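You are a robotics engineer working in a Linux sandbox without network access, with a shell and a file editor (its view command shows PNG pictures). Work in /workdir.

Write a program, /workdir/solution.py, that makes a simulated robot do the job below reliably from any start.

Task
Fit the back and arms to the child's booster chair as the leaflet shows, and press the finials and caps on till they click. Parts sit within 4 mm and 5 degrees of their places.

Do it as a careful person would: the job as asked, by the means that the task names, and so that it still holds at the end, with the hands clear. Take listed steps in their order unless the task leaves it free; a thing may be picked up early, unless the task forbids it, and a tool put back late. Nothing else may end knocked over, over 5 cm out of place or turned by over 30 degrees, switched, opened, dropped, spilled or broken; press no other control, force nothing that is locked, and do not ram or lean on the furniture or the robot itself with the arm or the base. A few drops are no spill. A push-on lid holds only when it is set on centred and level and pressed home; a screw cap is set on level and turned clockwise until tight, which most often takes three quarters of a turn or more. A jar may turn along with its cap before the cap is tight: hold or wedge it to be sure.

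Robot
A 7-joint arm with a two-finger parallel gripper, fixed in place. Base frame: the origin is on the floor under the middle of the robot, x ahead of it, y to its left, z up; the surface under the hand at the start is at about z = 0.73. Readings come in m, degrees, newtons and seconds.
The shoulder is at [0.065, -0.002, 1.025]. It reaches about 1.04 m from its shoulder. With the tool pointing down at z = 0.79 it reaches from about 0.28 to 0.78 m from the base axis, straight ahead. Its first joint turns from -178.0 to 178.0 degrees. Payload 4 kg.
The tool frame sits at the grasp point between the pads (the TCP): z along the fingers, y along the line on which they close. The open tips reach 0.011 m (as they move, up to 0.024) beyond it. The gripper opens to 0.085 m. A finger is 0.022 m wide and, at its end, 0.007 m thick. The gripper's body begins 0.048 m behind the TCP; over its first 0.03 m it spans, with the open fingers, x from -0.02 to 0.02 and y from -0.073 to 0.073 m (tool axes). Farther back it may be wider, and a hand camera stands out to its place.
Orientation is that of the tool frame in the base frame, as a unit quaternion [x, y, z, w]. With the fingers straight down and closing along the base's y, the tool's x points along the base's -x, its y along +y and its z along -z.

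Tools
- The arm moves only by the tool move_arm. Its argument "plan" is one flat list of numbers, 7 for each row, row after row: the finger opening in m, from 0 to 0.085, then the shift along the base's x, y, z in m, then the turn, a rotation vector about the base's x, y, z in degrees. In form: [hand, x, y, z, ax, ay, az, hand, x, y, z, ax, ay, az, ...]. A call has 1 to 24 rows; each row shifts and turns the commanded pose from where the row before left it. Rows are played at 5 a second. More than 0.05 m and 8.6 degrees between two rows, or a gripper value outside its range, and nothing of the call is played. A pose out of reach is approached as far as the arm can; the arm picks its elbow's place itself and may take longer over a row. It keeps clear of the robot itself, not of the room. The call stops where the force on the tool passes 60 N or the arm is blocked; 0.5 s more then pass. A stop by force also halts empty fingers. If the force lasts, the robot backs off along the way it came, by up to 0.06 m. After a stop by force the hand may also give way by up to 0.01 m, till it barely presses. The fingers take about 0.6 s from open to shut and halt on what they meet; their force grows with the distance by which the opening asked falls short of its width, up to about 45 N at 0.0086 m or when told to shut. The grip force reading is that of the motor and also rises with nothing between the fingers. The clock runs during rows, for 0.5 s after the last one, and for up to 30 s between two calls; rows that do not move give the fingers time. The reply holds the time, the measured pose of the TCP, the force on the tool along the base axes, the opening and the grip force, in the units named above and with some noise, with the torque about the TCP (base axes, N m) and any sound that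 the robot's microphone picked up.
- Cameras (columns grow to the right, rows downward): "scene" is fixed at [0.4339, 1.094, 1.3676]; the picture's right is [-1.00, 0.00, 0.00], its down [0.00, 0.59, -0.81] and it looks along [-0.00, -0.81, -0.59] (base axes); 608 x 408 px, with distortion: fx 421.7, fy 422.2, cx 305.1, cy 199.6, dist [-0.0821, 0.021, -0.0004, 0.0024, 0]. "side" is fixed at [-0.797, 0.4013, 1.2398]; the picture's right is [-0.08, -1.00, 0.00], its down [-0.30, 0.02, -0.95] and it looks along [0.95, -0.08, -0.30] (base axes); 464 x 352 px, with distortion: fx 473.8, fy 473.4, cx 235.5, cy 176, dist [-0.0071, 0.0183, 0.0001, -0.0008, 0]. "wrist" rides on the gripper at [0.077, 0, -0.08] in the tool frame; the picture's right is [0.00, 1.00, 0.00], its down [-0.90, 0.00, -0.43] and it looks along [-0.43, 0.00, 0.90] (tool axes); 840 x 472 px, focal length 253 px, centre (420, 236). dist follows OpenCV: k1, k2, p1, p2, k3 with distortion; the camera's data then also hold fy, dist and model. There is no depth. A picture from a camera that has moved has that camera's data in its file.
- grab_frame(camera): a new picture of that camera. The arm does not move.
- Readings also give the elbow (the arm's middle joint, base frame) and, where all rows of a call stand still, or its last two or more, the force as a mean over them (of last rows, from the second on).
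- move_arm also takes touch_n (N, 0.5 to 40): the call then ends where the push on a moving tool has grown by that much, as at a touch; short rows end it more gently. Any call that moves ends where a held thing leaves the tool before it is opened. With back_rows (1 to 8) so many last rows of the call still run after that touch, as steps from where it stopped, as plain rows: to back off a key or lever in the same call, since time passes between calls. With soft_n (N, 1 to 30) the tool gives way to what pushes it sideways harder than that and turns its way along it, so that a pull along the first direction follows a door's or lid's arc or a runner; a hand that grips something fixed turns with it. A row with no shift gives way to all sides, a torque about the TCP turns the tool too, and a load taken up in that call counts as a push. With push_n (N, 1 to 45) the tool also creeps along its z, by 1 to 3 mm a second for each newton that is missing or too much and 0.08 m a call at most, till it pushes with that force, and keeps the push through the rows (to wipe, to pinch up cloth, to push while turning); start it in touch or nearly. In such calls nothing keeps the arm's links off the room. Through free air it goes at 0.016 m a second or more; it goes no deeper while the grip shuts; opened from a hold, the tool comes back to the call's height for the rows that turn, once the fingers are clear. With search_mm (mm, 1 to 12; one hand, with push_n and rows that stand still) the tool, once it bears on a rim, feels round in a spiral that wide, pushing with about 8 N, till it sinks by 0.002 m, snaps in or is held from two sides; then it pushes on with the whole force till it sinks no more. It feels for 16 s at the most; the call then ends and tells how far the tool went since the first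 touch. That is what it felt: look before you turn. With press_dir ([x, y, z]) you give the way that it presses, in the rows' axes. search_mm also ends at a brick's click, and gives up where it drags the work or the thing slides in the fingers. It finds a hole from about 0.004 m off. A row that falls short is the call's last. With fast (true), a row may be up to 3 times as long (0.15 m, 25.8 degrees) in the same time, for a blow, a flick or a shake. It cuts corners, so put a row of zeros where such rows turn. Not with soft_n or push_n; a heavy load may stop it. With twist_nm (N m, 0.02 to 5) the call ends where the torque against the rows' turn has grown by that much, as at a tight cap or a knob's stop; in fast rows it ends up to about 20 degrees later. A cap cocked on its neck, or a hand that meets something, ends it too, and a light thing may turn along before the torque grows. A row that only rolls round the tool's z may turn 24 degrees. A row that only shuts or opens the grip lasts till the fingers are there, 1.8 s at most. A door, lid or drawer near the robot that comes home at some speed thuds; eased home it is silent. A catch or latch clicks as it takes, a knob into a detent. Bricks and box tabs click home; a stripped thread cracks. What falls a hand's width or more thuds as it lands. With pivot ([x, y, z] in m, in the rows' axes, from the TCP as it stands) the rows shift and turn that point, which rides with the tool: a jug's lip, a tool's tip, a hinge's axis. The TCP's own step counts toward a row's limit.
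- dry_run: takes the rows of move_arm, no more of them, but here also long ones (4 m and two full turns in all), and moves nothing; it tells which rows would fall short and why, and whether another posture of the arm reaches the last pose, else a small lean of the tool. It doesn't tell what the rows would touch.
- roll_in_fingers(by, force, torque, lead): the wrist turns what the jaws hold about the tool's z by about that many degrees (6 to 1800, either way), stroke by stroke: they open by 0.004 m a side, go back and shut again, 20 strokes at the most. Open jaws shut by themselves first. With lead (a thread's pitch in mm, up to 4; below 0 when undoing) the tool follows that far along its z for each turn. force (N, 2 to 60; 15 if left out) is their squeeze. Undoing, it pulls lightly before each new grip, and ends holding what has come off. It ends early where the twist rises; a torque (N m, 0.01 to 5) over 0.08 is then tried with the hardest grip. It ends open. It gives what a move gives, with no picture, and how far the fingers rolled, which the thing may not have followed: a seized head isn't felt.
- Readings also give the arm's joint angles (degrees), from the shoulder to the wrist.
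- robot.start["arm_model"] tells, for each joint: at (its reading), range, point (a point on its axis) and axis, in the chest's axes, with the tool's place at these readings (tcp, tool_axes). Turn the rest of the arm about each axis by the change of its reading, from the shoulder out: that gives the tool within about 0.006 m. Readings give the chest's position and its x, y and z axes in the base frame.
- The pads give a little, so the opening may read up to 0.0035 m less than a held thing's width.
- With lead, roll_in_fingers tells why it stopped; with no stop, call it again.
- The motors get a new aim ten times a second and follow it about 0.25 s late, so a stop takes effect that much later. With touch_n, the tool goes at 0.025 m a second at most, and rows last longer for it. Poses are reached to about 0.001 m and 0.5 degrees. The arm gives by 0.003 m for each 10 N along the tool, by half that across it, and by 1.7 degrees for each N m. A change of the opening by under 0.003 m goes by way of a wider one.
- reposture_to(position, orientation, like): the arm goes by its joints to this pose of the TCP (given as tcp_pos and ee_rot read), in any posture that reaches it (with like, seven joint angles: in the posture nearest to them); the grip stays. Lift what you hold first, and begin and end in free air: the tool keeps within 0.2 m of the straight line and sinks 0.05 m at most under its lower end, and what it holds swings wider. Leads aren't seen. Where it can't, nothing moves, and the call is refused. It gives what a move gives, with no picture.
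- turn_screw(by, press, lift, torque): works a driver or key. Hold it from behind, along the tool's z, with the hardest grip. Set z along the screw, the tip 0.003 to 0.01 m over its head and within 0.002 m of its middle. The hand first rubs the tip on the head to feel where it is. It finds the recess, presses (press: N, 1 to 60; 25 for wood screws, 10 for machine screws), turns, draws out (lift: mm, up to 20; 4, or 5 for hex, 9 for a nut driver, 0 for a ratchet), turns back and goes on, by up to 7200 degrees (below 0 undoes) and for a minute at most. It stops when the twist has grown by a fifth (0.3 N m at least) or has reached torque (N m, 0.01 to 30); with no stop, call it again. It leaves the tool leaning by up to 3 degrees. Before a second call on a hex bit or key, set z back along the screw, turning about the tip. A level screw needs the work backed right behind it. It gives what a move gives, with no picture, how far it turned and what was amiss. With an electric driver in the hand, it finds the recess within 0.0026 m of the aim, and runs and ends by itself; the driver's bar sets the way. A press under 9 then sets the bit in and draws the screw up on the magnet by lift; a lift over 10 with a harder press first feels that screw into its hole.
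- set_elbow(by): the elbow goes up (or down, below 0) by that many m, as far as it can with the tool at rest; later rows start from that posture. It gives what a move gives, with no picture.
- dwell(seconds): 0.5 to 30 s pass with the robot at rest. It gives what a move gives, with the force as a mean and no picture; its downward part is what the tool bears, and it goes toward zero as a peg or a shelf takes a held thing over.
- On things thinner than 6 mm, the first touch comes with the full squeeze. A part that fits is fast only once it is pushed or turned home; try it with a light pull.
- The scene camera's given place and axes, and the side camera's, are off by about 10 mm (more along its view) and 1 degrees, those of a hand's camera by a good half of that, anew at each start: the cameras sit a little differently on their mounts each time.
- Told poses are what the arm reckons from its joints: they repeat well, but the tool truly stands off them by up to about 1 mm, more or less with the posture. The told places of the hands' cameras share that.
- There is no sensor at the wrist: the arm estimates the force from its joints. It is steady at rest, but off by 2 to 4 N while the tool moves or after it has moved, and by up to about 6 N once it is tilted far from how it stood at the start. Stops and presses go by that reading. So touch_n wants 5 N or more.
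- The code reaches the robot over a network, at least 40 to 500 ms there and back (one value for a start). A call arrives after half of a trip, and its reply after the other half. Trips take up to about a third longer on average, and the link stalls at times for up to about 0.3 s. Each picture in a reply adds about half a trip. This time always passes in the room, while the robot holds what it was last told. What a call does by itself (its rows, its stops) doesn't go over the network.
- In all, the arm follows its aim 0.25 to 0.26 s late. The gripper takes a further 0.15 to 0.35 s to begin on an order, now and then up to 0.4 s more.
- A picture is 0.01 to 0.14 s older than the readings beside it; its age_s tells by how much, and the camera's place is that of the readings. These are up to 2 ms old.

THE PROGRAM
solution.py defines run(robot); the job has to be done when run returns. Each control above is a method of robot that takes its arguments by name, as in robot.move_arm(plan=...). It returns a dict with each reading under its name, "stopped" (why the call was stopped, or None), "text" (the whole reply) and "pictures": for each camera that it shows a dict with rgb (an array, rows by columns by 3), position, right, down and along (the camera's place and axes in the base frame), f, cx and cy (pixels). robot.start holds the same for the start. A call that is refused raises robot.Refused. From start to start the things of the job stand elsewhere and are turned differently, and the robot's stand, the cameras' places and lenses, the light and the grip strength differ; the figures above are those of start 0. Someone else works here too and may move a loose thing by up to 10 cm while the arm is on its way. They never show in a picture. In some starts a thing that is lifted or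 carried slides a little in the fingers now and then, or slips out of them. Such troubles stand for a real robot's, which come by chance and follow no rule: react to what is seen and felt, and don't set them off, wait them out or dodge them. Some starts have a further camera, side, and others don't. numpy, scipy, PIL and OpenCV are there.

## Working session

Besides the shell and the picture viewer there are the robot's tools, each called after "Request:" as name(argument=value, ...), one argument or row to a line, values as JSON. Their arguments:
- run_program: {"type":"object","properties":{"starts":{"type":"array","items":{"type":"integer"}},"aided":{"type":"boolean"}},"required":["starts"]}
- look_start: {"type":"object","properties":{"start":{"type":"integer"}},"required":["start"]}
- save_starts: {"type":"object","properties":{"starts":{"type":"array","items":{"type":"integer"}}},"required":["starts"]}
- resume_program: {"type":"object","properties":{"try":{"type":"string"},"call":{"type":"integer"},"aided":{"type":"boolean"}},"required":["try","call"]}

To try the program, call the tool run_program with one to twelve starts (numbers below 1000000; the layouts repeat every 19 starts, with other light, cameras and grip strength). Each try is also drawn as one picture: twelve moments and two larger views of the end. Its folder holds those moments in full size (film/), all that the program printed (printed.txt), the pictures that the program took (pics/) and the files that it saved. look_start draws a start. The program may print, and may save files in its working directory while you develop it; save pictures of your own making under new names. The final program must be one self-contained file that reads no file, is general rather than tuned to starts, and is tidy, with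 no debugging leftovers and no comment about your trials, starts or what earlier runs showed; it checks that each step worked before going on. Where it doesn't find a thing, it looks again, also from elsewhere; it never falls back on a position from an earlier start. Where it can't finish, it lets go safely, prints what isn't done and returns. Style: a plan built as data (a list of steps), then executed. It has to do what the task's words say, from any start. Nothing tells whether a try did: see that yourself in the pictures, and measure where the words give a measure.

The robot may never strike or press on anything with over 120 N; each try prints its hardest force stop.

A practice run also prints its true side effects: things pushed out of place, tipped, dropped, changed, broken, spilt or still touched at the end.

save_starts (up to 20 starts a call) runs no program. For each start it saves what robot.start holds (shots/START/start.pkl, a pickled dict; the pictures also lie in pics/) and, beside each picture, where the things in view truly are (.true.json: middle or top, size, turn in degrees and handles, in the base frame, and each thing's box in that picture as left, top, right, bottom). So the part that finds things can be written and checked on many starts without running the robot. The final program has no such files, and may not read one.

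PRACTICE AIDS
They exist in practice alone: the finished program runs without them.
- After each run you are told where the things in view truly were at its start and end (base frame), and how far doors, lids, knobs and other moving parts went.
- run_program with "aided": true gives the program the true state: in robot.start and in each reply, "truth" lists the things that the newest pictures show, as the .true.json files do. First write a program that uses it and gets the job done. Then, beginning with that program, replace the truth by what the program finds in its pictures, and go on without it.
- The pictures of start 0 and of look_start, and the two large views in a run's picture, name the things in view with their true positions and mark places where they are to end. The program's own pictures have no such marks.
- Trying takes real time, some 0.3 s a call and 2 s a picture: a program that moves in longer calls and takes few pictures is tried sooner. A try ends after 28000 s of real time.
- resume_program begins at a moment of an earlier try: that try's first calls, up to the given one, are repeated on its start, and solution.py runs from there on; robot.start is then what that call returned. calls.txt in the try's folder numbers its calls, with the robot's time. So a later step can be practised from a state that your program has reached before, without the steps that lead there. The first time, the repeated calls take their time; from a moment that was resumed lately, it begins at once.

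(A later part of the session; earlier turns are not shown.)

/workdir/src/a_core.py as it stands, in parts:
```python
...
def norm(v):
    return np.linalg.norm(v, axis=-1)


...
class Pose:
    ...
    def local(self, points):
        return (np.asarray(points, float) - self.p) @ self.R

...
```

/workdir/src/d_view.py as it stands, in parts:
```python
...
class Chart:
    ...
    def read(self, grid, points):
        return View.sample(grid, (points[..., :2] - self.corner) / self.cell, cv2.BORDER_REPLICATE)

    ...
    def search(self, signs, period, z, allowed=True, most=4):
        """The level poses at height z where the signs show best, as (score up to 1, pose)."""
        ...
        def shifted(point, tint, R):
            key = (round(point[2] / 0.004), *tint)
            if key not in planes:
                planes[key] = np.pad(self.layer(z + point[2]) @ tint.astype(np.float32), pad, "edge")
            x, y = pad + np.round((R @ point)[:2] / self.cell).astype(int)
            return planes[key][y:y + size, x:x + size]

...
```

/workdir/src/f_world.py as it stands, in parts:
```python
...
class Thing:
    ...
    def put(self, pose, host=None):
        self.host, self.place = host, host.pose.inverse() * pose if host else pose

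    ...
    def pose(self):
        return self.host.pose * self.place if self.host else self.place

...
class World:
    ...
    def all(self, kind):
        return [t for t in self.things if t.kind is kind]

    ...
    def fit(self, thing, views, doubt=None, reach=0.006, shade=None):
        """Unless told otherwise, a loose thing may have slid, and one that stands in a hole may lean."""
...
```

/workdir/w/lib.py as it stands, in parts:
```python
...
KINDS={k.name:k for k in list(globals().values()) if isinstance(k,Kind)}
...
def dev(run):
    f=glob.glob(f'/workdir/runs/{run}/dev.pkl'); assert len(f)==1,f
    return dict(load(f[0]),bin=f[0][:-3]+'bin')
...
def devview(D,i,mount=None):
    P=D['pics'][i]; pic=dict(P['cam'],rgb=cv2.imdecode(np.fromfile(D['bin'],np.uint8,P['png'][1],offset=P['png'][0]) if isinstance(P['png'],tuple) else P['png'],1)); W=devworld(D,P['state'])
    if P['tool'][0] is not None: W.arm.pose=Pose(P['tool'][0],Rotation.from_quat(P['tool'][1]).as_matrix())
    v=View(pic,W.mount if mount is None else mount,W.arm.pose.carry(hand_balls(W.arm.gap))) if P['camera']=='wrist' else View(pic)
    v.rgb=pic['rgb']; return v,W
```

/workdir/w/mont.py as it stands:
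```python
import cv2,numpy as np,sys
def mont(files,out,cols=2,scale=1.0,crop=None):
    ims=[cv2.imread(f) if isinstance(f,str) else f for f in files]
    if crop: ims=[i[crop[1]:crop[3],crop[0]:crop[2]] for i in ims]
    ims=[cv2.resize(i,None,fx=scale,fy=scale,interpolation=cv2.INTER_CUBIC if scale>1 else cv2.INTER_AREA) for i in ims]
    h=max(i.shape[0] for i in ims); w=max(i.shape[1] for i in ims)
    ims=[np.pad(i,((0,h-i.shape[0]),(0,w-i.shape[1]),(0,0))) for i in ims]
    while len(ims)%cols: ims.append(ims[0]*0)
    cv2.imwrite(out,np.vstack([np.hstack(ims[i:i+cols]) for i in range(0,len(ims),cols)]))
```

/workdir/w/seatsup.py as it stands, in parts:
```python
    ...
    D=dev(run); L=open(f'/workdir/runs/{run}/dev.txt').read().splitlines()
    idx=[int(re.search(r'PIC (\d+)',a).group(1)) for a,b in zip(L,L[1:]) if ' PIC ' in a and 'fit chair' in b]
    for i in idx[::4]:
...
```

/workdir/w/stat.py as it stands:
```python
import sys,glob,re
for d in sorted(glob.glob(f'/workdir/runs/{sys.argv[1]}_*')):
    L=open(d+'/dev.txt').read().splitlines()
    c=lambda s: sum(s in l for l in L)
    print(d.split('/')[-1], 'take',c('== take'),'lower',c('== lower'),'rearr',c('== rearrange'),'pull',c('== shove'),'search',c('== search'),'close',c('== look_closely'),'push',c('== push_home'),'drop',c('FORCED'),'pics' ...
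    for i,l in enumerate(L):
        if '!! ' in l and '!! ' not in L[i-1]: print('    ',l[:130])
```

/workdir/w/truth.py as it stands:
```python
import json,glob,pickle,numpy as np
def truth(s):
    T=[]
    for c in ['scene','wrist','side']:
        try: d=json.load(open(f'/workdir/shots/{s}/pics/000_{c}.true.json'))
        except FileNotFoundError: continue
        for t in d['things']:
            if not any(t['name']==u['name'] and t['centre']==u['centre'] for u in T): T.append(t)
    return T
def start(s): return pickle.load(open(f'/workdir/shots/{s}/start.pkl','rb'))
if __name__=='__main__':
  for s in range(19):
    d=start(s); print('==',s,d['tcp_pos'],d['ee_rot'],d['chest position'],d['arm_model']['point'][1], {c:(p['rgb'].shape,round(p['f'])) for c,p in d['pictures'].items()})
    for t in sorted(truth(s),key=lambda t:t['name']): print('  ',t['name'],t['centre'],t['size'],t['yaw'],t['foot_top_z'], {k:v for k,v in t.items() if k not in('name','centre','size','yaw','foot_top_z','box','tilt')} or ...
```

Request:
run_program(
  starts=[196,197,198,199,200,203,205,207,210,212],
  aided=true,
)

```text
start 196: the program ran to its end; ended at 669 s after 392 calls; force stops 0; side effects: none; picture: runs/043_start196/film.png
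truly, at the start (base frame, m): booster chair seat middle [0.472, 0.514, 0.759], turned -137.0 degrees; chair back post middle [0.635, 0.344, 0.844], turned -53.0 degrees; chair back post middle [0.606, 0.382, 0.844], turned -53.0 degrees; chair arm post middle [0.476, 0.223, 0.795], turned -53.0 degrees; chair arm post middle [0.447, 0.261, 0.795], turned -53.0 degrees; chair spindle middle [0.596, 0.314, 0.826], turned -53.0 degrees; chair spindle middle [0.566, 0.352, 0.826], turned -53.0 degrees; chair spindle middle [0.556, 0.284, 0.826], turned -53.0 degrees; chair spindle middle [0.527, 0.322, 0.826], turned -53.0 degrees; chair spindle middle [0.516, 0.253, 0.826], turned -53.0 degrees; chair armrest middle [0.447, 0.769, 0.736], turned -42.0 degrees; chair armrest middle [0.325, 0.73, 0.736], turned -41.0 degrees; red crest rail middle [0.661, 0.239, 0.747], turned -135.0 degrees; red chair finial middle [0.337, 0.358, 0.741], turned -47.0 degrees; red chair finial middle [0.161, 0.53, 0.741], turned 78.0 degrees; dark armrest cap middle [0.213, 0.483, 0.738], turned 17.0 degrees
truly, at the end (base frame, m): booster chair seat middle [0.383, 0.441, 0.759], turned -136.0 degrees; chair back post middle [0.368, 0.3, 0.864], turned -33.0 degrees; chair back post middle [0.525, 0.449, 0.864], turned -32.0 degrees; chair arm post middle [0.265, 0.408, 0.815], turned -17.0 degrees; chair arm post middle [0.421, 0.558, 0.815], turned -32.0 degrees; chair spindle middle [0.394, 0.325, 0.846], turned -2.0 degrees; chair spindle middle [0.498, 0.424, 0.846], turned -61.0 degrees; chair spindle middle [0.472, 0.399, 0.846], turned -17.0 degrees; chair spindle middle [0.42, 0.35, 0.846], turned -16.0 degrees; chair spindle middle [0.446, 0.375, 0.846], turned -32.0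 degrees; chair armrest middle [0.312, 0.359, 0.857], turned -136.0 degrees; chair armrest middle [0.467, 0.508, 0.857], turned -136.0 degrees; red crest rail middle [0.447, 0.374, 0.943], turned -136.0 degrees; red chair finial middle [0.525, 0.449, 0.971], turned -34.0 degrees; red chair finial middle [0.368, 0.3, 0.971], turned 60.0 degrees; dark armrest cap middle [0.421, 0.558, 0.872], turned 0.0 degrees
finished 669.0

start 197: the program ran to its end; ended at 604 s after 365 calls; force stops 0; side effects: none; picture: runs/043_start197/film.png
truly, at the start (base frame, m): booster chair seat middle [0.711, 0.098, 0.759], turned -91.0 degrees; chair back post middle [0.785, -0.119, 0.844], turned -74.0 degrees; chair back post middle [0.771, -0.073, 0.844], turned -74.0 degrees; chair arm post middle [0.593, -0.175, 0.795], turned -74.0 degrees; chair arm post middle [0.579, -0.129, 0.795], turned -74.0 degrees; chair spindle middle [0.737, -0.133, 0.826], turned -74.0 degrees; chair spindle middle [0.723, -0.087, 0.826], turned -74.0 degrees; chair spindle middle [0.689, -0.147, 0.826], turned -74.0 degrees; chair spindle middle [0.675, -0.101, 0.826], turned -74.0 degrees; chair spindle middle [0.641, -0.161, 0.826], turned -74.0 degrees; chair armrest middle [0.777, 0.274, 0.736], turned -82.0 degrees; chair armrest middle [0.698, 0.355, 0.736], turned -83.0 degrees; red crest rail middle [0.649, -0.241, 0.747], turned -6.0 degrees; red chair finial middle [0.546, 0.075, 0.741], turned -172.0 degrees; red chair finial middle [0.513, 0.266, 0.741], turned -114.0 degrees; dark armrest cap middle [0.495, -0.042, 0.738], turned 122.0 degrees
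truly, at the end (base frame, m): booster chair seat middle [0.609, 0.109, 0.759], turned -91.0 degrees; chair back post middle [0.7, -0.001, 0.864], turned -58.0 degrees; chair back post middle [0.703, 0.216, 0.864], turned -61.0 degrees; chair arm post middle [0.55, 0.002, 0.815], turned -46.0 degrees; chair arm post middle [0.553, 0.218, 0.815], turned -30.0 degrees; chair spindle middle [0.7, 0.036, 0.846], turned -136.0 degrees; chair spindle middle [0.703, 0.18, 0.846], turned 15.0 degrees; chair spindle middle [0.701, 0.108, 0.846], turned -46.0 degrees; chair spindle middle [0.702, 0.144, 0.846], turned -1.0 degrees; chair spindle middle [0.701, 0.072, 0.846], turned -1.0 degrees; chair armrest middle [0.618, 0.001, 0.857], turned -91.0 degrees; chair armrest middle [0.621, 0.217, 0.857], turned -91.0 degrees; red crest rail middle [0.701, 0.108, 0.943], turned 89.0 degrees; red chair finial middle [0.7, 0.0, 0.971], turned 157.0 degrees; red chair finial middle [0.703, 0.216, 0.97], turned -127.0 degrees; dark armrest cap middle [0.55, 0.002, 0.872], turned 174.0 degrees
finished 603.9

start 198: the program ran to its end; ended at 595 s after 364 calls; force stops 0; side effects: none; picture: runs/043_start198/film.png
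truly, at the start (base frame, m): booster chair seat middle [0.374, 0.442, 0.759], turned -45.0 degrees; chair back post middle [0.623, 0.361, 0.844], turned -44.0 degrees; chair back post middle [0.589, 0.395, 0.844], turned -44.0 degrees; chair arm post middle [0.483, 0.218, 0.795], turned -44.0 degrees; chair arm post middle [0.449, 0.252, 0.795], turned -44.0 degrees; chair spindle middle [0.588, 0.326, 0.826], turned -44.0 degrees; chair spindle middle [0.554, 0.359, 0.826], turned -44.0 degrees; chair spindle middle [0.553, 0.29, 0.826], turned -44.0 degrees; chair spindle middle [0.519, 0.323, 0.826], turned -44.0 degrees; chair spindle middle [0.518, 0.254, 0.826], turned -44.0 degrees; chair armrest middle [0.537, 0.533, 0.736], turned -147.0 degrees; chair armrest middle [0.343, 0.746, 0.736], turned -47.0 degrees; red crest rail middle [0.611, 0.24, 0.747], turned 33.0 degrees; red chair finial middle [0.13, 0.545, 0.741], turned 91.0 degrees; red chair finial middle [0.177, 0.37, 0.741], turned 151.0 degrees; dark armrest cap middle [0.212, 0.537, 0.738], turned 18.0 degrees
truly, at the end (base frame, m): booster chair seat middle [0.374, 0.442, 0.759], turned -45.0 degrees; chair back post middle [0.516, 0.43, 0.864], turned -31.0 degrees; chair back post middle [0.364, 0.584, 0.864], turned -15.0 degrees; chair arm post middle [0.409, 0.325, 0.815], turned -31.0 degrees; chair arm post middle [0.257, 0.478, 0.815], turned -1.0 degrees; chair spindle middle [0.44, 0.507, 0.846], turned -15.0 degrees; chair spindle middle [0.389, 0.558, 0.846], turned -90.0 degrees; chair spindle middle [0.415, 0.532, 0.846], turned 29.0 degrees; chair spindle middle [0.465, 0.481, 0.846], turned 28.0 degrees; chair spindle middle [0.49, 0.456, 0.846], turned 29.0 degrees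; chair armrest middle [0.457, 0.372, 0.857], turned -45.0 degrees; chair armrest middle [0.305, 0.526, 0.857], turned -45.0 degrees; red crest rail middle [0.44, 0.507, 0.943], turned 135.0 degrees; red chair finial middle [0.364, 0.584, 0.971], turned 61.0 degrees; red chair finial middle [0.516, 0.43, 0.971], turned 102.0 degrees; dark armrest cap middle [0.409, 0.325, 0.872], turned -42.0 degrees
finished 594.8

start 199: the program ran to its end; ended at 507 s after 318 calls; force stops 0; side effects: none; picture: runs/043_start199/film.png
truly, at the start (base frame, m): booster chair seat middle [0.415, 0.397, 0.759], turned -43.0 degrees; chair back post middle [0.627, 0.268, 0.844], turned -45.0 degrees; chair back post middle [0.594, 0.302, 0.844], turned -45.0 degrees; chair arm post middle [0.485, 0.127, 0.795], turned -45.0 degrees; chair arm post middle [0.451, 0.162, 0.795], turned -45.0 degrees; chair spindle middle [0.592, 0.233, 0.826], turned -45.0 degrees; chair spindle middle [0.558, 0.267, 0.826], turned -45.0 degrees; chair spindle middle [0.556, 0.198, 0.826], turned -45.0 degrees; chair spindle middle [0.522, 0.232, 0.826], turned -45.0 degrees; chair spindle middle [0.521, 0.162, 0.826], turned -45.0 degrees; chair armrest middle [0.376, 0.621, 0.736], turned -54.0 degrees; chair armrest middle [0.238, 0.607, 0.736], turned -47.0 degrees; red crest rail middle [0.712, 0.219, 0.747], turned 41.0 degrees; red chair finial middle [0.122, 0.454, 0.741], turned 143.0 degrees; red chair finial middle [0.596, 0.463, 0.741], turned -124.0 degrees; dark armrest cap middle [0.211, 0.485, 0.738], turned 87.0 degrees
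truly, at the end (base frame, m): booster chair seat middle [0.415, 0.397, 0.759], turned -43.0 degrees; chair back post middle [0.557, 0.391, 0.864], turned -44.0 degrees; chair back post middle [0.399, 0.538, 0.864], turned -13.0 degrees; chair arm post middle [0.297, 0.429, 0.815], turned 1.0 degrees; chair arm post middle [0.454, 0.281, 0.815], turned -29.0 degrees; chair spindle middle [0.426, 0.513, 0.846], turned -73.0 degrees; chair spindle middle [0.531, 0.415, 0.846], turned 32.0 degrees; chair spindle middle [0.505, 0.44, 0.846], turned -74.0 degrees; chair spindle middle [0.452, 0.489, 0.846], turned 32.0 degrees; chair spindle middle [0.478, 0.464, 0.846], turned -12.0 degrees; chair armrest middle [0.501, 0.331, 0.857], turned -43.0 degrees; chair armrest middle [0.343, 0.479, 0.857], turned -43.0 degrees; red crest rail middle [0.478, 0.465, 0.943], turned 137.0 degrees; red chair finial middle [0.399, 0.538, 0.971], turned 133.0 degrees; red chair finial middle [0.557, 0.391, 0.971], turned -110.0 degrees; dark armrest cap middle [0.297, 0.429, 0.872], turned 72.0 degrees
finished 507.3

start 200: the program ran to its end; ended at 617 s after 379 calls; force stops 0; side effects: none; picture: runs/043_start200/film.png
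truly, at the start (base frame, m): booster chair seat middle [0.404, 0.454, 0.759], turned -43.0 degrees; chair back post middle [0.601, 0.31, 0.844], turned -47.0 degrees; chair back post middle [0.568, 0.345, 0.844], turned -47.0 degrees; chair arm post middle [0.455, 0.173, 0.795], turned -47.0 degrees; chair arm post middle [0.422, 0.208, 0.795], turned -47.0 degrees; chair spindle middle [0.564, 0.276, 0.826], turned -47.0 degrees; chair spindle middle [0.531, 0.311, 0.826], turned -47.0 degrees; chair spindle middle [0.528, 0.241, 0.826], turned -47.0 degrees; chair spindle middle [0.495, 0.276, 0.826], turned -47.0 degrees; chair spindle middle [0.492, 0.207, 0.826], turned -47.0 degrees; chair armrest middle [0.325, 0.621, 0.736], turned -43.0 degrees; chair armrest middle [0.124, 0.577, 0.736], turned 111.0 degrees; red crest rail middle [0.596, 0.193, 0.747], turned -134.0 degrees; red chair finial middle [0.191, 0.388, 0.741], turned -158.0 degrees; red chair finial middle [0.437, 0.658, 0.741], turned -84.0 degrees; dark armrest cap middle [0.195, 0.496, 0.738], turned 85.0 degrees
truly, at the end (base frame, m): booster chair seat middle [0.404, 0.454, 0.759], turned -43.0 degrees; chair back post middle [0.546, 0.449, 0.864], turned -28.0 degrees; chair back post middle [0.387, 0.595, 0.864], turned -12.0 degrees; chair arm post middle [0.285, 0.484, 0.815], turned -13.0 degrees; chair arm post middle [0.444, 0.338, 0.815], turned -28.0 degrees; chair spindle middle [0.493, 0.497, 0.846], turned 17.0 degrees; chair spindle middle [0.44, 0.546, 0.846], turned -73.0 degrees; chair spindle middle [0.519, 0.473, 0.846], turned 32.0 degrees; chair spindle middle [0.466, 0.522, 0.846], turned -28.0 degrees; chair spindle middle [0.413, 0.571, 0.846], turned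 47.0 degrees; chair armrest middle [0.49, 0.388, 0.857], turned -43.0 degrees; chair armrest middle [0.331, 0.535, 0.857], turned -43.0 degrees; red crest rail middle [0.466, 0.522, 0.943], turned 137.0 degrees; red chair finial middle [0.546, 0.449, 0.971], turned -126.0 degrees; red chair finial middle [0.387, 0.595, 0.971], turned -80.0 degrees; dark armrest cap middle [0.444, 0.338, 0.872], turned 13.0 degrees
Trying to fit the armrest at 108 mm: the hand met something on its way to the armrest.
finished 617.2

start 203: the program ran to its end; ended at 799 s after 386 calls; force stops 0; side effects: none; picture: runs/043_start203/film.png
truly, at the start (base frame, m): booster chair seat middle [0.535, 0.451, 0.759], turned 47.0 degrees; chair back post middle [0.637, 0.234, 0.844], turned -48.0 degrees; chair back post middle [0.605, 0.27, 0.844], turned -48.0 degrees; chair arm post middle [0.488, 0.1, 0.795], turned -48.0 degrees; chair arm post middle [0.456, 0.136, 0.795], turned -48.0 degrees; chair spindle middle [0.599, 0.2, 0.826], turned -48.0 degrees; chair spindle middle [0.567, 0.236, 0.826], turned -48.0 degrees; chair spindle middle [0.562, 0.167, 0.826], turned -48.0 degrees; chair spindle middle [0.53, 0.203, 0.826], turned -48.0 degrees; chair spindle middle [0.525, 0.134, 0.826], turned -48.0 degrees; chair armrest middle [0.465, 0.631, 0.736], turned 136.0 degrees; chair armrest middle [0.389, 0.668, 0.736], turned -36.0 degrees; red crest rail middle [0.753, 0.187, 0.747], turned 52.0 degrees; red chair finial middle [0.594, 0.079, 0.741], turned 140.0 degrees; red chair finial middle [0.327, 0.329, 0.741], turned -106.0 degrees; dark armrest cap middle [0.647, 0.326, 0.738], turned 67.0 degrees
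truly, at the end (base frame, m): booster chair seat middle [0.454, 0.368, 0.759], turned 47.0 degrees; chair back post middle [0.461, 0.51, 0.864], turned -29.0 degrees; chair back post middle [0.313, 0.352, 0.864], turned -29.0 degrees; chair arm post middle [0.422, 0.25, 0.815], turned -28.0 degrees; chair arm post middle [0.57, 0.407, 0.815], turned -28.0 degrees; chair spindle middle [0.436, 0.483, 0.846], turned 2.0 degrees; chair spindle middle [0.387, 0.431, 0.846], turned -28.0 degrees; chair spindle middle [0.338, 0.378, 0.846], turned 17.0 degrees; chair spindle middle [0.362, 0.405, 0.846], turned 1.0 degrees; chair spindle middle [0.411, 0.457, 0.846], turned 1.0 degrees; chair armrest middle [0.521, 0.454, 0.857], turned 47.0 degrees; chair armrest middle [0.373, 0.296, 0.857], turned 47.0 degrees; red crest rail middle [0.387, 0.431, 0.943], turned 47.0 degrees; red chair finial middle [0.46, 0.51, 0.971], turned -174.0 degrees; red chair finial middle [0.313, 0.352, 0.971], turned -89.0 degrees; dark armrest cap middle [0.57, 0.407, 0.872], turned 83.0 degrees
Trying to lay the parts out within reach: there is no clear way.
Trying to lay the parts out within reach: a move ended early (out of reach, approached as far as the arm can).
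finished 798.6

start 205: the program ran to its end; ended at 815 s after 454 calls; force stops 0; side effects: none; picture: runs/043_start205/film.png
truly, at the start (base frame, m): booster chair seat middle [0.462, 0.543, 0.759], turned -139.0 degrees; chair back post middle [0.642, 0.373, 0.844], turned -47.0 degrees; chair back post middle [0.61, 0.408, 0.844], turned -47.0 degrees; chair arm post middle [0.495, 0.237, 0.795], turned -47.0 degrees; chair arm post middle [0.463, 0.273, 0.795], turned -47.0 degrees; chair spindle middle [0.606, 0.339, 0.826], turned -47.0 degrees; chair spindle middle [0.573, 0.374, 0.826], turned -47.0 degrees; chair spindle middle [0.569, 0.305, 0.826], turned -47.0 degrees; chair spindle middle [0.536, 0.34, 0.826], turned -47.0 degrees; chair spindle middle [0.532, 0.271, 0.826], turned -47.0 degrees; chair armrest middle [0.406, 0.773, 0.736], turned -45.0 degrees; chair armrest middle [0.237, 0.639, 0.736], turned 133.0 degrees; red crest rail middle [0.644, 0.238, 0.747], turned 47.0 degrees; red chair finial middle [0.275, 0.589, 0.741], turned -86.0 degrees; red chair finial middle [0.357, 0.396, 0.741], turned 96.0 degrees; dark armrest cap middle [0.375, 0.268, 0.738], turned -69.0 degrees
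truly, at the end (base frame, m): booster chair seat middle [0.365, 0.469, 0.759], turned -139.0 degrees; chair back post middle [0.507, 0.471, 0.864], turned 41.0 degrees; chair back post middle [0.345, 0.329, 0.864], turned -40.0 degrees; chair arm post middle [0.246, 0.441, 0.815], turned -4.0 degrees; chair arm post middle [0.408, 0.584, 0.815], turned -19.0 degrees; chair spindle middle [0.399, 0.376, 0.846], turned -4.0 degrees; chair spindle middle [0.372, 0.352, 0.846], turned -19.0 degrees; chair spindle middle [0.453, 0.424, 0.846], turned -19.0 degrees; chair spindle middle [0.48, 0.447, 0.846], turned -64.0 degrees; chair spindle middle [0.426, 0.4, 0.846], turned -34.0 degrees; chair armrest middle [0.291, 0.39, 0.857], turned -139.0 degrees; chair armrest middle [0.453, 0.533, 0.857], turned -139.0 degrees; red crest rail middle [0.426, 0.4, 0.943], turned 41.0 degrees; red chair finial middle [0.345, 0.329, 0.971], turned 163.0 degrees; red chair finial middle [0.507, 0.471, 0.971], turned 151.0 degrees; dark armrest cap middle [0.408, 0.584, 0.872], turned 90.0 degrees
Trying to fit the back post at -108 mm: the back post slid in the fingers.
Trying to fit the crest rail at 0 mm: the part slipped out of the fingers.
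Trying to fit the finial at -108 mm: the part slipped out of the fingers.
finished 814.6

start 207: the program ran to its end; ended at 631 s after 382 calls; force stops 0; side effects: none; picture: runs/043_start207/film.png
truly, at the start (base frame, m): booster chair seat middle [0.687, 0.089, 0.759], turned -171.0 degrees; chair back post middle [0.716, -0.145, 0.844], turned -89.0 degrees; chair back post middle [0.715, -0.097, 0.844], turned -89.0 degrees; chair arm post middle [0.516, -0.149, 0.795], turned -89.0 degrees; chair arm post middle [0.515, -0.101, 0.795], turned -89.0 degrees; chair spindle middle [0.666, -0.146, 0.826], turned -89.0 degrees; chair spindle middle [0.665, -0.098, 0.826], turned -89.0 degrees; chair spindle middle [0.616, -0.147, 0.826], turned -89.0 degrees; chair spindle middle [0.615, -0.099, 0.826], turned -89.0 degrees; chair spindle middle [0.566, -0.148, 0.826], turned -89.0 degrees; chair armrest middle [0.62, 0.267, 0.736], turned -96.0 degrees; chair armrest middle [0.717, 0.348, 0.736], turned 80.0 degrees; red crest rail middle [0.582, -0.227, 0.747], turned 2.0 degrees; red chair finial middle [0.557, 0.388, 0.741], turned -176.0 degrees; red chair finial middle [0.469, 0.067, 0.741], turned 132.0 degrees; dark armrest cap middle [0.392, 0.105, 0.738], turned -171.0 degrees
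truly, at the end (base frame, m): booster chair seat middle [0.595, 0.072, 0.759], turned -171.0 degrees; chair back post middle [0.504, -0.036, 0.864], turned -81.0 degrees; chair back post middle [0.717, -0.001, 0.864], turned -81.0 degrees; chair arm post middle [0.479, 0.112, 0.815], turned -66.0 degrees; chair arm post middle [0.692, 0.147, 0.815], turned -66.0 degrees; chair spindle middle [0.646, -0.012, 0.846], turned -81.0 degrees; chair spindle middle [0.574, -0.024, 0.846], turned -96.0 degrees; chair spindle middle [0.539, -0.03, 0.846], turned -96.0 degrees; chair spindle middle [0.681, -0.007, 0.846], turned -80.0 degrees; chair spindle middle [0.61, -0.018, 0.846], turned -81.0 degrees; chair armrest middle [0.704, 0.08, 0.857], turned -171.0 degrees; chair armrest middle [0.49, 0.045, 0.857], turned -171.0 degrees; red crest rail middle [0.61, -0.018, 0.943], turned 9.0 degrees; red chair finial middle [0.717, -0.001, 0.971], turned 134.0 degrees; red chair finial middle [0.504, -0.036, 0.971], turned 110.0 degrees; dark armrest cap middle [0.479, 0.112, 0.872], turned 168.0 degrees
finished 630.6

start 210: the program ran to its end; ended at 654 s after 388 calls; force stops 0; side effects: none; picture: runs/043_start210/film.png
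truly, at the start (base frame, m): booster chair seat middle [0.391, 0.461, 0.759], turned -136.0 degrees; chair back post middle [0.549, 0.321, 0.844], turned -37.0 degrees; chair back post middle [0.51, 0.35, 0.844], turned -37.0 degrees; chair arm post middle [0.429, 0.161, 0.795], turned -37.0 degrees; chair arm post middle [0.39, 0.19, 0.795], turned -37.0 degrees; chair spindle middle [0.519, 0.281, 0.826], turned -37.0 degrees; chair spindle middle [0.48, 0.31, 0.826], turned -37.0 degrees; chair spindle middle [0.489, 0.241, 0.826], turned -37.0 degrees; chair spindle middle [0.45, 0.27, 0.826], turned -37.0 degrees; chair spindle middle [0.459, 0.201, 0.826], turned -37.0 degrees; chair armrest middle [0.305, 0.717, 0.736], turned -48.0 degrees; chair armrest middle [0.142, 0.62, 0.736], turned 33.0 degrees; red crest rail middle [0.586, 0.223, 0.747], turned 46.0 degrees; red chair finial middle [0.265, 0.283, 0.741], turned -27.0 degrees; red chair finial middle [0.196, 0.418, 0.741], turned 69.0 degrees; dark armrest cap middle [0.25, 0.331, 0.738], turned -41.0 degrees
truly, at the end (base frame, m): booster chair seat middle [0.391, 0.461, 0.759], turned -136.0 degrees; chair back post middle [0.377, 0.319, 0.864], turned -33.0 degrees; chair back post middle [0.533, 0.47, 0.864], turned -32.0 degrees; chair arm post middle [0.429, 0.577, 0.815], turned 0.0 degrees; chair arm post middle [0.273, 0.427, 0.815], turned 0.0 degrees; chair spindle middle [0.403, 0.344, 0.846], turned -1.0 degrees; chair spindle middle [0.455, 0.394, 0.846], turned -31.0 degrees; chair spindle middle [0.507, 0.444, 0.846], turned -31.0 degrees; chair spindle middle [0.429, 0.369, 0.846], turned -2.0 degrees; chair spindle middle [0.481, 0.419, 0.846], turned -1.0 degrees; chair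 armrest middle [0.321, 0.379, 0.857], turned -136.0 degrees; chair armrest middle [0.476, 0.529, 0.857], turned -136.0 degrees; red crest rail middle [0.455, 0.395, 0.943], turned 44.0 degrees; red chair finial middle [0.533, 0.47, 0.971], turned -118.0 degrees; red chair finial middle [0.378, 0.32, 0.971], turned 66.0 degrees; dark armrest cap middle [0.273, 0.427, 0.872], turned -87.0 degrees
Trying to fit the armrest at -108 mm: the hand met something on its way to the armrest.
finished 653.4

start 212: the program ran to its end; ended at 653 s after 367 calls; force stops 0; side effects: none; picture: runs/043_start212/film.png
truly, at the start (base frame, m): booster chair seat middle [0.488, 0.411, 0.759], turned -46.0 degrees; chair back post middle [0.673, 0.278, 0.844], turned -48.0 degrees; chair back post middle [0.641, 0.314, 0.844], turned -48.0 degrees; chair arm post middle [0.525, 0.144, 0.795], turned -48.0 degrees; chair arm post middle [0.492, 0.18, 0.795], turned -48.0 degrees; chair spindle middle [0.636, 0.245, 0.826], turned -48.0 degrees; chair spindle middle [0.604, 0.28, 0.826], turned -48.0 degrees; chair spindle middle [0.599, 0.211, 0.826], turned -48.0 degrees; chair spindle middle [0.567, 0.247, 0.826], turned -48.0 degrees; chair spindle middle [0.562, 0.178, 0.826], turned -48.0 degrees; chair armrest middle [0.246, 0.519, 0.736], turned 58.0 degrees; chair armrest middle [0.407, 0.65, 0.736], turned -25.0 degrees; red crest rail middle [0.736, 0.227, 0.747], turned 57.0 degrees; red chair finial middle [0.328, 0.321, 0.741], turned 69.0 degrees; red chair finial middle [0.414, 0.25, 0.741], turned -32.0 degrees; dark armrest cap middle [0.236, 0.374, 0.738], turned 167.0 degrees
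truly, at the end (base frame, m): booster chair seat middle [0.456, 0.38, 0.759], turned -45.0 degrees; chair back post middle [0.597, 0.368, 0.864], turned -47.0 degrees; chair back post middle [0.445, 0.521, 0.864], turned -16.0 degrees; chair arm post middle [0.49, 0.262, 0.815], turned -31.0 degrees; chair arm post middle [0.338, 0.416, 0.815], turned 0.0 degrees; chair spindle middle [0.546, 0.419, 0.846], turned -91.0 degrees; chair spindle middle [0.471, 0.496, 0.846], turned -91.0 degrees; chair spindle middle [0.572, 0.393, 0.846], turned 45.0 degrees; chair spindle middle [0.521, 0.444, 0.846], turned -31.0 degrees; chair spindle middle [0.496, 0.47, 0.846], turned 44.0 degrees; chair armrest middle [0.538, 0.31, 0.857], turned -45.0 degrees; chair armrest middle [0.387, 0.464, 0.857], turned -45.0 degrees; red crest rail middle [0.521, 0.445, 0.943], turned -45.0 degrees; red chair finial middle [0.597, 0.368, 0.971], turned 10.0 degrees; red chair finial middle [0.445, 0.521, 0.971], turned 13.0 degrees; dark armrest cap middle [0.338, 0.416, 0.872], turned 166.0 degrees
finished 652.2
```

```bash
cd /workdir; python3 w/stat.py 043; grep -lE "leant|blocked" runs/043*/dev.txt
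```

```text
043_start196 take 19 lower 16 rearr 3 pull 1 search 1 close 0 push 0 drop 0 pics 126 | [392 669.0]
043_start197 take 19 lower 16 rearr 3 pull 1 search 1 close 0 push 0 drop 0 pics 115 | [365 603.9]
043_start198 take 16 lower 16 rearr 0 pull 0 search 0 close 0 push 1 drop 0 pics 122 | [364 594.8]
043_start199 take 16 lower 16 rearr 0 pull 0 search 0 close 0 push 0 drop 0 pics 107 | [318 507.3]
043_start200 take 18 lower 16 rearr 2 pull 0 search 1 close 1 push 0 drop 0 pics 128 | [379 617.2]
     [131 233.3] !!  take the hand met something on its way to the armrest
043_start203 take 19 lower 16 rearr 3 pull 1 search 2 close 0 push 0 drop 0 pics 124 | [386 798.6]
     [ 61 158.8] !!  set_down there is no clear way
     [ 63 163.2] !!  set_down a move ended early (out of reach, approached as far as the arm can)
043_start205 take 21 lower 16 rearr 2 pull 1 search 4 close 3 push 0 drop 0 pics 149 | [454 814.6]
     [ 62 128.1] !!  take the back post slid in the fingers
     [295 508.5] !!  set_down the part slipped out of the fingers
     [355 647.9] !!  set_down the part slipped out of the fingers
043_start207 take 18 lower 16 rearr 2 pull 1 search 1 close 0 push 0 drop 0 pics 125 | [382 630.6]
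043_start210 take 18 lower 16 rearr 2 pull 0 search 1 close 1 push 0 drop 0 pics 131 | [388 653.4]
     [ 83 158.6] !!  take the hand met something on its way to the armrest
043_start212 take 18 lower 16 rearr 2 pull 1 search 1 close 0 push 0 drop 0 pics 118 | [367 652.2]
```

```bash
cd /workdir; grep -n "support < 0.0" src/h_job.py; awk -F'[][ ]+' '$2>=125 && $2<=133' runs/043_start200/dev.txt | cut -c1-210; echo; awk -F'[][ ]+' '$2>=78 && $2<=85' runs/043_start210/dev.txt | cut -c1-210; echo; awk -F'[][ ]+' '$2>=52 && $2<=80' runs/043_start203/dev.txt | grep -v "PIC\| fit " | cut -c1-230
```

```text
154:        if thing.kind in BARS and world.fit(thing, [self.look()]).support < 0.0:
[125 222.6]   move 1  [0.5686 0.8769] [ 64 -17   6   0] F [-1.5, -1.0, -0.5] T [0.09, -0.1, 0.04] gap 48.0 elb 56
[126 223.5]   move 2  [0.5687 0.9012] [ 64 -17   5   0] F [-0.7, 1.2, -0.5] T [-0.13, 0.0, -0.07] gap 48.0 elb 54
[126 223.5] == verify (state 41) armrest
[127 223.5] PIC 40 wrist
[127 223.5]     fit chair 1 sup 0.80 ends 0.79 n 544 [-0.1 -0.  -0.7 -0.1 -0.   0. ] lean 0.1
[127 223.5]     fit chair 1 sup 0.81 ends 0.79 n 544 [-0.  -0.  -0.7 -0.1 -0.  -0. ] lean 0.1
[127 223.5]     fit armrest 1 sup 0.65 ends 0.57 n 126 [-0.7  0.8 -1.5 -0.2 -0.3 -0. ] lean 0.3
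[127 223.5] == fit (state 42) armrest 
[127 223.5] == rearrange (state 43) armrest 
[127 223.5] == take (state 44) cost 6.8 armrest 3 None
[128 229.0]   move 11  [0.7438 0.8212] [ 65 -17  10   0] F [-1.5, -0.9, -0.3] T [0.11, -0.15, 0.16] gap 45.0 elb 32
[129 229.0] PIC 41 wrist
[129 229.0]     fit armrest 1 sup 0.85 ends 0.74 n 155 [ 0.8 -0.4  0.   0.   0.  -0.4] lean 0.0
[130 229.9]   move 1  [0.7436 0.8164] [ 65 -18  10   0] F [-1.8, -1.3, -0.5] T [0.16, -0.07, -0.08] gap 45.0 elb 33
[131 233.3]   move 13 {'touch_n': 9.0} [0.7437 0.7653] [ 65 -18  10   0] F [-1.9, -3.7, 0.7] T [0.4, -0.11, -0.07] gap 45.0 elb 34 stopped in row 13: TOUCH; the commanded pose now lies on the row's line, as far
[131 233.3] !!  take the hand met something on its way to the armrest
[131 233.3] !!  rearrange the hand met something on its way to the armrest
[131 233.3] !!  fit the hand met something on its way to the armrest
[131 233.3] == recover (state 45)
[132 234.1]   move 1  [0.7438 0.7654] [ 65 -18  10   0] F [-1.7, -4.0, 0.8] T [0.39, -0.13, -0.04] gap 45.0 elb 34
[133 235.8]   move 5  [0.7435 0.855 ] [ 65 -18  10   0] F [-0.4, -1.1, -0.7] T [0.24, 0.06, -0.08] gap 45.0 elb 28
[133 235.8] == search (state 46)

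[ 78 145.7]   move 2  [0.4743 0.9084] [63 -4  0  0] F [0.8, 0.6, 0.5] T [-0.1, 0.29, -0.14] gap 27.6 elb -35
[ 78 145.7] == verify (state 30) arm post
[ 79 145.7] PIC 25 wrist
[ 79 145.7]     fit chair 1 sup 0.88 ends 0.81 n 490 [-0.2 -0.1  0.1  0.1  0.  -0.1] lean 0.1
[ 79 145.7]     fit chair 1 sup 0.88 ends 0.81 n 490 [ 0.  -0.   0.1  0.1  0.   0. ] lean 0.1
[ 79 145.7]     fit arm post 1 sup 0.97 ends 0.90 n 62 [ 1.3 -1.1  0.1 -0.3 -0.5  0. ] lean 0.6
[ 79 145.7] == fit (state 31) armrest 
[ 79 145.7] == rearrange (state 32) armrest 
[ 79 145.7] == take (state 33) cost 26.8 armrest 0 None
[ 80 154.1]   move 11  [0.6286 0.8206] [83 41  0  0] F [0.9, 0.5, 0.7] T [0.01, 0.05, -0.02] gap 44.9 elb -67
[ 81 154.1] PIC 26 wrist
[ 81 154.1]     fit armrest 1 sup 0.93 ends 0.77 n 155 [ 0.9 -0.3  0.   0.   0.  -0.1] lean 0.0
[ 82 155.2]   move 1  [0.629  0.8178] [83 40  0  0] F [0.6, -0.3, 0.5] T [0.14, 0.22, -0.03] gap 44.9 elb -69
[ 83 158.6]   move 13 {'touch_n': 9.0} [0.6294 0.7633] [83 40  0  0] F [3.0, -1.7, 2.8] T [0.17, 0.47, 0.02] gap 44.9 elb -70 stopped in row 13: TOUCH; the commanded pose now lies on the row's line, as far alon
[ 83 158.6] !!  take the hand met something on its way to the armrest
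[ 83 158.6] !!  rearrange the hand met something on its way to the armrest
[ 83 158.6] !!  fit the hand met something on its way to the armrest
[ 83 158.6] == recover (state 34)
[ 84 159.4]   move 1  [0.6297 0.7634] [83 40  0  0] F [3.1, -1.6, 2.4] T [0.2, 0.44, 0.09] gap 44.9 elb -70
[ 85 161.0]   move 5  [0.6296 0.8535] [83 40  0  0] F [1.8, 0.0, 0.5] T [0.11, 0.35, 0.05] gap 44.9 elb -67
[ 85 161.0] == search (state 35)

[ 53 132.2]   move 12  [0.6003 1.0495] [ 43 -70  -1   0] F [-1.4, -0.6, 0.5] T [-0.22, -0.25, 0.28] gap 0.0 elb -2
[ 54 132.2]     find_rack True
[ 54 132.2] == lay_out (state 12)
[ 54 132.2] == rearrange (state 13) crest rail  
[ 54 132.2] == take (state 14) cost 11.9 crest rail 0 None
[ 55 149.9]   move 14  [0.7574 0.8228] [  18 -146    0  -14] F [-1.8, -0.5, 0.5] T [-0.09, -0.22, 0.2] gap 34.8 elb 20
[ 57 151.7]   move 1  [0.7576 0.8191] [  18 -146    0  -14] F [-0.5, -0.3, 0.2] T [-0.17, -0.11, 0.33] gap 34.8 elb 19
[ 58 154.8]   move 11 {'touch_n': 9.0} [0.7578 0.7658] [  18 -146    0  -14] F [-1.8, 0.6, 0.7] T [-0.27, -0.39, 0.1] gap 34.8 elb 25
[ 60 157.2]   move 1  [0.7576 0.7667] [  18 -146    0  -14] F [-3.6, -0.2, 2.6] T [-0.01, -0.55, 0.25] gap 20.0 elb 25
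[ 61 158.8]   move 3  [0.7574 0.8056] [  18 -146    0  -14] F [0.0, -0.8, -1.6] T [-0.12, -0.04, 0.18] gap 20.0 elb 22
[ 61 158.8] == set_down (state 15) cost 11.9 crest rail 0 None
[ 61 158.8] !!  set_down there is no clear way
[ 61 158.8] !!  rearrange there is no clear way
[ 61 158.8] !!  lay_out there is no clear way
[ 61 158.8] == recover (state 16)
[ 62 161.2]   move 2  [0.7567 0.835 ] [  18 -146    0  -14] F [-1.9, 0.7, -1.1] T [-0.27, -0.29, 0.23] gap 20.0 elb 18
[ 62 161.2] == set_down (state 17) cost 0.0 crest rail None None
[ 63 163.2]   move 8  [0.7553 0.82  ] [  18 -146    0   -9] F [-1.6, -0.5, 0.0] T [-0.11, -0.31, 0.17] gap 20.0 elb -3 out of reach, approached as far as the arm can: row 4 (row 4: joint 4 at its end (1 is at the shoulder); short 
[ 63 163.2] !!  set_down a move ended early (out of reach, approached as far as the arm can)
[ 63 163.2] !!  recover a move ended early (out of reach, approached as far as the arm can)
[ 63 163.2] == recover (state 18)
[ 64 164.3]   move 1  [0.7554 0.8205] [  18 -146    0   -9] F [-1.2, -0.8, -0.1] T [-0.03, -0.32, 0.1] gap 20.0 elb -2
[ 64 164.3] == set_down (state 19) cost 0.0 crest rail None None
[ 65 167.1]   move 5  [0.7505 0.8075] [  18 -145   -1   -5] F [-0.7, 1.3, 0.7] T [-0.35, -0.16, 0.19] gap 20.0 elb -4
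[ 66 169.9]   move 9 {'touch_n': 8.0} [0.7505 0.7744] [  18 -145   -1   -5] F [-1.5, -0.4, -0.4] T [-0.01, -0.32, 0.17] gap 20.0 elb 15
[ 66 169.9] == let_go (state 20)  None
[ 67 171.5]   move 1  [0.7504 0.7744] [  18 -145   -1   -5] F [-1.0, -0.9, 0.2] T [0.05, -0.12, 0.13] gap 38.4 elb 15
[ 68 172.8]   move 2  [0.75   0.8062] [  17 -145   -1   -5] F [-1.6, 0.2, -0.8] T [-0.35, -0.25, 0.15] gap 38.4 elb 4
[ 68 172.8] == search (state 21)
[ 69 179.2]   move 24  [0.5723 0.9504] [ 17 -71   7  -5] F [-0.8, 0.5, -0.5] T [-0.23, -0.08, -0.01] gap 0.0 elb 62
[ 70 182.7]   move 12  [0.4007 1.0904] [23  1 14 -5] F [-0.9, -0.4, 0.3] T [-0.11, -0.19, 0.12] gap 0.0 elb -2
[ 72 185.2]   move 4  [0.5501 1.0798] [26  0 30  0] F [-1.0, 0.4, -0.9] T [-0.37, -0.17, 0.21] gap 0.0 elb 6
[ 74 189.2]   move 8  [0.5503 1.0798] [63  0 30  0] F [-2.4, 1.2, 0.2] T [-0.32, -0.06, -0.09] gap 0.0 elb -11
[ 76 192.3]   move 4  [0.41   1.0797] [65  0 15  0] F [-1.4, 2.4, 1.5] T [-0.29, -0.24, 0.08] gap 0.0 elb -8
[ 78 196.4]   move 12  [0.6007 1.0498] [ 43 -70   0   0] F [-2.1, -0.3, 0.2] T [-0.27, -0.2, 0.21] gap 0.0 elb 17
[ 79 196.4]     find_rack True
[ 79 196.4] == lay_out (state 22)
[ 79 196.4] == take (state 24) cost 1.7 back post 0 None
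[ 80 205.2]   move 9  [0.6036 0.9888] [26  0 21  0] F [-1.8, 1.4, 1.1] T [-0.49, -0.35, 0.01] gap 30.0 elb -4
```

```bash
cd /workdir/w; cat > vb.py <<'E'
from lib import *
import re
R=[]
for d in sorted(glob.glob('/workdir/runs/043_*')):
    run=d.split('/')[-1]; D=dev(run); L=open(d+'/dev.txt').read().splitlines(); kind=None; n=0
    for l in L:
        if '== ' in l:
            m=re.search(r'== (take|shove).*cost \S+ (armrest|crest rail)',l); kind=m and m.group(2); n=0
        m=re.search(r'PIC (\d+)',l)
        if m and kind:
            n+=1
            if n==2:
                v,W=devview(D,int(m.group(1))); t=min(W.all(KINDS[kind]),key=lambda t:norm(t.middle-W.arm.pose.p)); p=t.pose; row=[]
                for s in (0,-0.055,0.055,-0.02,0.02):
                    t.put(p.shifted(s*p.R[:,0])); f=W.fit(t,[v]); row.append(f'{f.support:.2f}/{f.ends:.2f}/{f.count}/{1000*norm(f.pose.p-t.pose.p):.0f}')
                print(run[-3:],kind[:4],np.round(1000*p.local(W.arm.pose.p)[0]),*row,flush=True)
E
python3 vb.py
```

```text
196 armr -15.0 0.85/0.68/149/0 0.67/0.08/98/1 0.59/0.03/114/8 0.65/0.09/128/1 0.55/0.11/149/3
196 armr -58.0 0.78/0.61/145/1 0.49/0.04/142/12 0.68/0.21/102/10 0.52/0.06/153/4 0.63/0.02/131/11
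196 cres 27.0 0.81/0.00/106/0 0.60/0.01/121/5 0.58/0.01/125/12 0.65/0.08/125/13 0.66/0.00/129/0
197 armr 65.0 0.90/0.81/82/0 0.35/0.04/53/2 0.44/0.18/110/1 0.52/0.10/72/1 0.53/0.18/92/3
197 armr -34.0 0.79/0.33/128/1 0.50/0.08/140/4 0.67/0.05/96/9 0.53/0.07/160/1 0.71/0.03/110/2
197 armr -34.0 0.72/0.29/127/0 0.47/0.03/147/8 0.65/0.05/92/1 0.57/0.05/146/9 0.69/0.10/112/6
197 cres 28.0 0.77/0.48/128/1 0.61/0.12/111/2 0.57/0.16/138/0 0.66/0.26/131/7 0.75/0.00/109/0
198 armr -19.0 0.81/0.57/154/0 0.61/0.01/108/13 0.61/0.03/114/8 0.57/0.08/141/1 0.56/0.12/150/3
198 armr -47.0 0.83/0.35/106/0 0.49/0.01/147/14 0.62/0.02/84/9 0.80/0.23/106/19 0.66/0.03/100/7
198 cres -28.0 0.92/0.49/102/0 0.69/0.01/126/12 0.64/0.02/111/8 0.91/0.00/95/0 0.74/0.01/118/6
199 armr -33.0 0.81/0.37/139/1 0.51/0.01/146/14 0.68/0.07/99/12 0.54/0.07/159/2 0.79/0.24/118/11
199 armr -56.0 0.90/0.57/128/1 0.51/0.08/145/5 0.68/0.05/98/11 0.53/0.05/160/2 0.72/0.02/114/9
199 cres -52.0 0.90/0.77/123/1 0.61/0.00/131/0 0.58/0.11/97/5 0.72/0.23/122/10 0.64/0.05/119/2
200 armr -34.0 0.76/0.32/128/0 0.49/0.06/146/4 0.69/0.12/94/5 0.53/0.08/160/1 0.75/0.17/114/10
200 armr -18.0 0.81/0.69/160/0 0.48/0.04/105/2 0.53/0.06/108/0 0.54/0.07/145/1 0.55/0.15/142/4
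200 cres -2.0 0.73/0.39/134/3 0.50/0.02/112/8 0.39/0.09/175/5 0.74/0.38/135/17 0.48/0.13/170/1
203 cres -51.0 0.89/0.74/120/0 0.66/0.06/114/1 0.55/0.02/93/6 0.65/0.20/122/9 0.65/0.07/112/8
203 armr -33.0 0.77/0.34/133/1 0.49/0.04/147/10 0.67/0.02/98/13 0.53/0.07/160/2 0.72/0.02/114/6
203 armr -9.0 0.82/0.76/143/0 0.46/0.02/142/7 0.63/0.01/103/13 0.54/0.04/160/7 0.64/0.01/128/12
203 cres -25.0 0.75/0.64/147/0 0.65/0.11/133/17 0.53/0.11/132/4 0.70/0.13/130/0 0.57/0.06/145/1
205 armr 6.0 0.73/0.64/152/0 0.61/0.05/102/6 0.45/0.16/159/6 0.58/0.16/130/4 0.46/0.11/159/6
205 armr -56.0 0.97/0.78/116/1 0.45/0.05/146/0 0.65/0.18/92/9 0.51/0.06/156/7 0.70/0.03/110/8
205 cres -28.0 0.83/0.57/119/1 0.61/0.01/134/12 0.61/0.01/112/5 0.79/0.00/108/0 0.66/0.06/126/7
205 cres 28.0 0.92/0.61/171/1 0.58/0.19/170/1 0.73/0.00/124/0 0.65/0.02/176/7 0.91/0.55/172/20
207 armr -34.0 0.83/0.50/150/0 0.50/0.09/142/1 0.69/0.06/102/7 0.52/0.13/158/3 0.70/0.28/130/10
207 armr -9.0 0.87/0.71/146/1 0.47/0.04/138/4 0.68/0.08/100/6 0.54/0.04/160/3 0.75/0.13/118/5
207 cres 1.0 0.85/0.77/142/0 0.70/0.14/118/1 0.57/0.00/140/11 0.70/0.07/136/5 0.64/0.02/148/3
210 armr 20.0 0.79/0.75/145/0 0.60/0.00/103/10 0.60/0.25/116/1 0.61/0.10/120/1 0.52/0.18/157/3
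210 armr -44.0 0.99/0.90/92/0 0.45/0.07/140/10 0.53/0.04/68/9 0.56/0.03/104/5 0.62/0.03/86/8
210 armr -34.0 0.75/0.26/133/1 0.58/0.07/111/2 0.69/0.13/94/1 0.57/0.17/149/4 0.70/0.02/113/7
210 cres -27.0 0.91/0.00/87/0 0.68/0.02/117/13 0.69/0.24/107/2 0.90/0.00/87/0 0.79/0.00/101/0
212 armr -34.0 0.94/0.64/116/3 0.48/0.03/141/1 0.66/0.01/96/11 0.56/0.02/152/4 0.74/0.16/112/9
212 armr -33.0 0.90/0.61/117/3 0.45/0.04/142/1 0.63/0.02/94/8 0.55/0.03/149/5 0.70/0.13/112/9
212 cres -27.0 0.93/0.52/104/0 0.66/0.01/121/1 0.63/0.10/105/1 0.91/0.00/94/0 0.69/0.02/122/4
```

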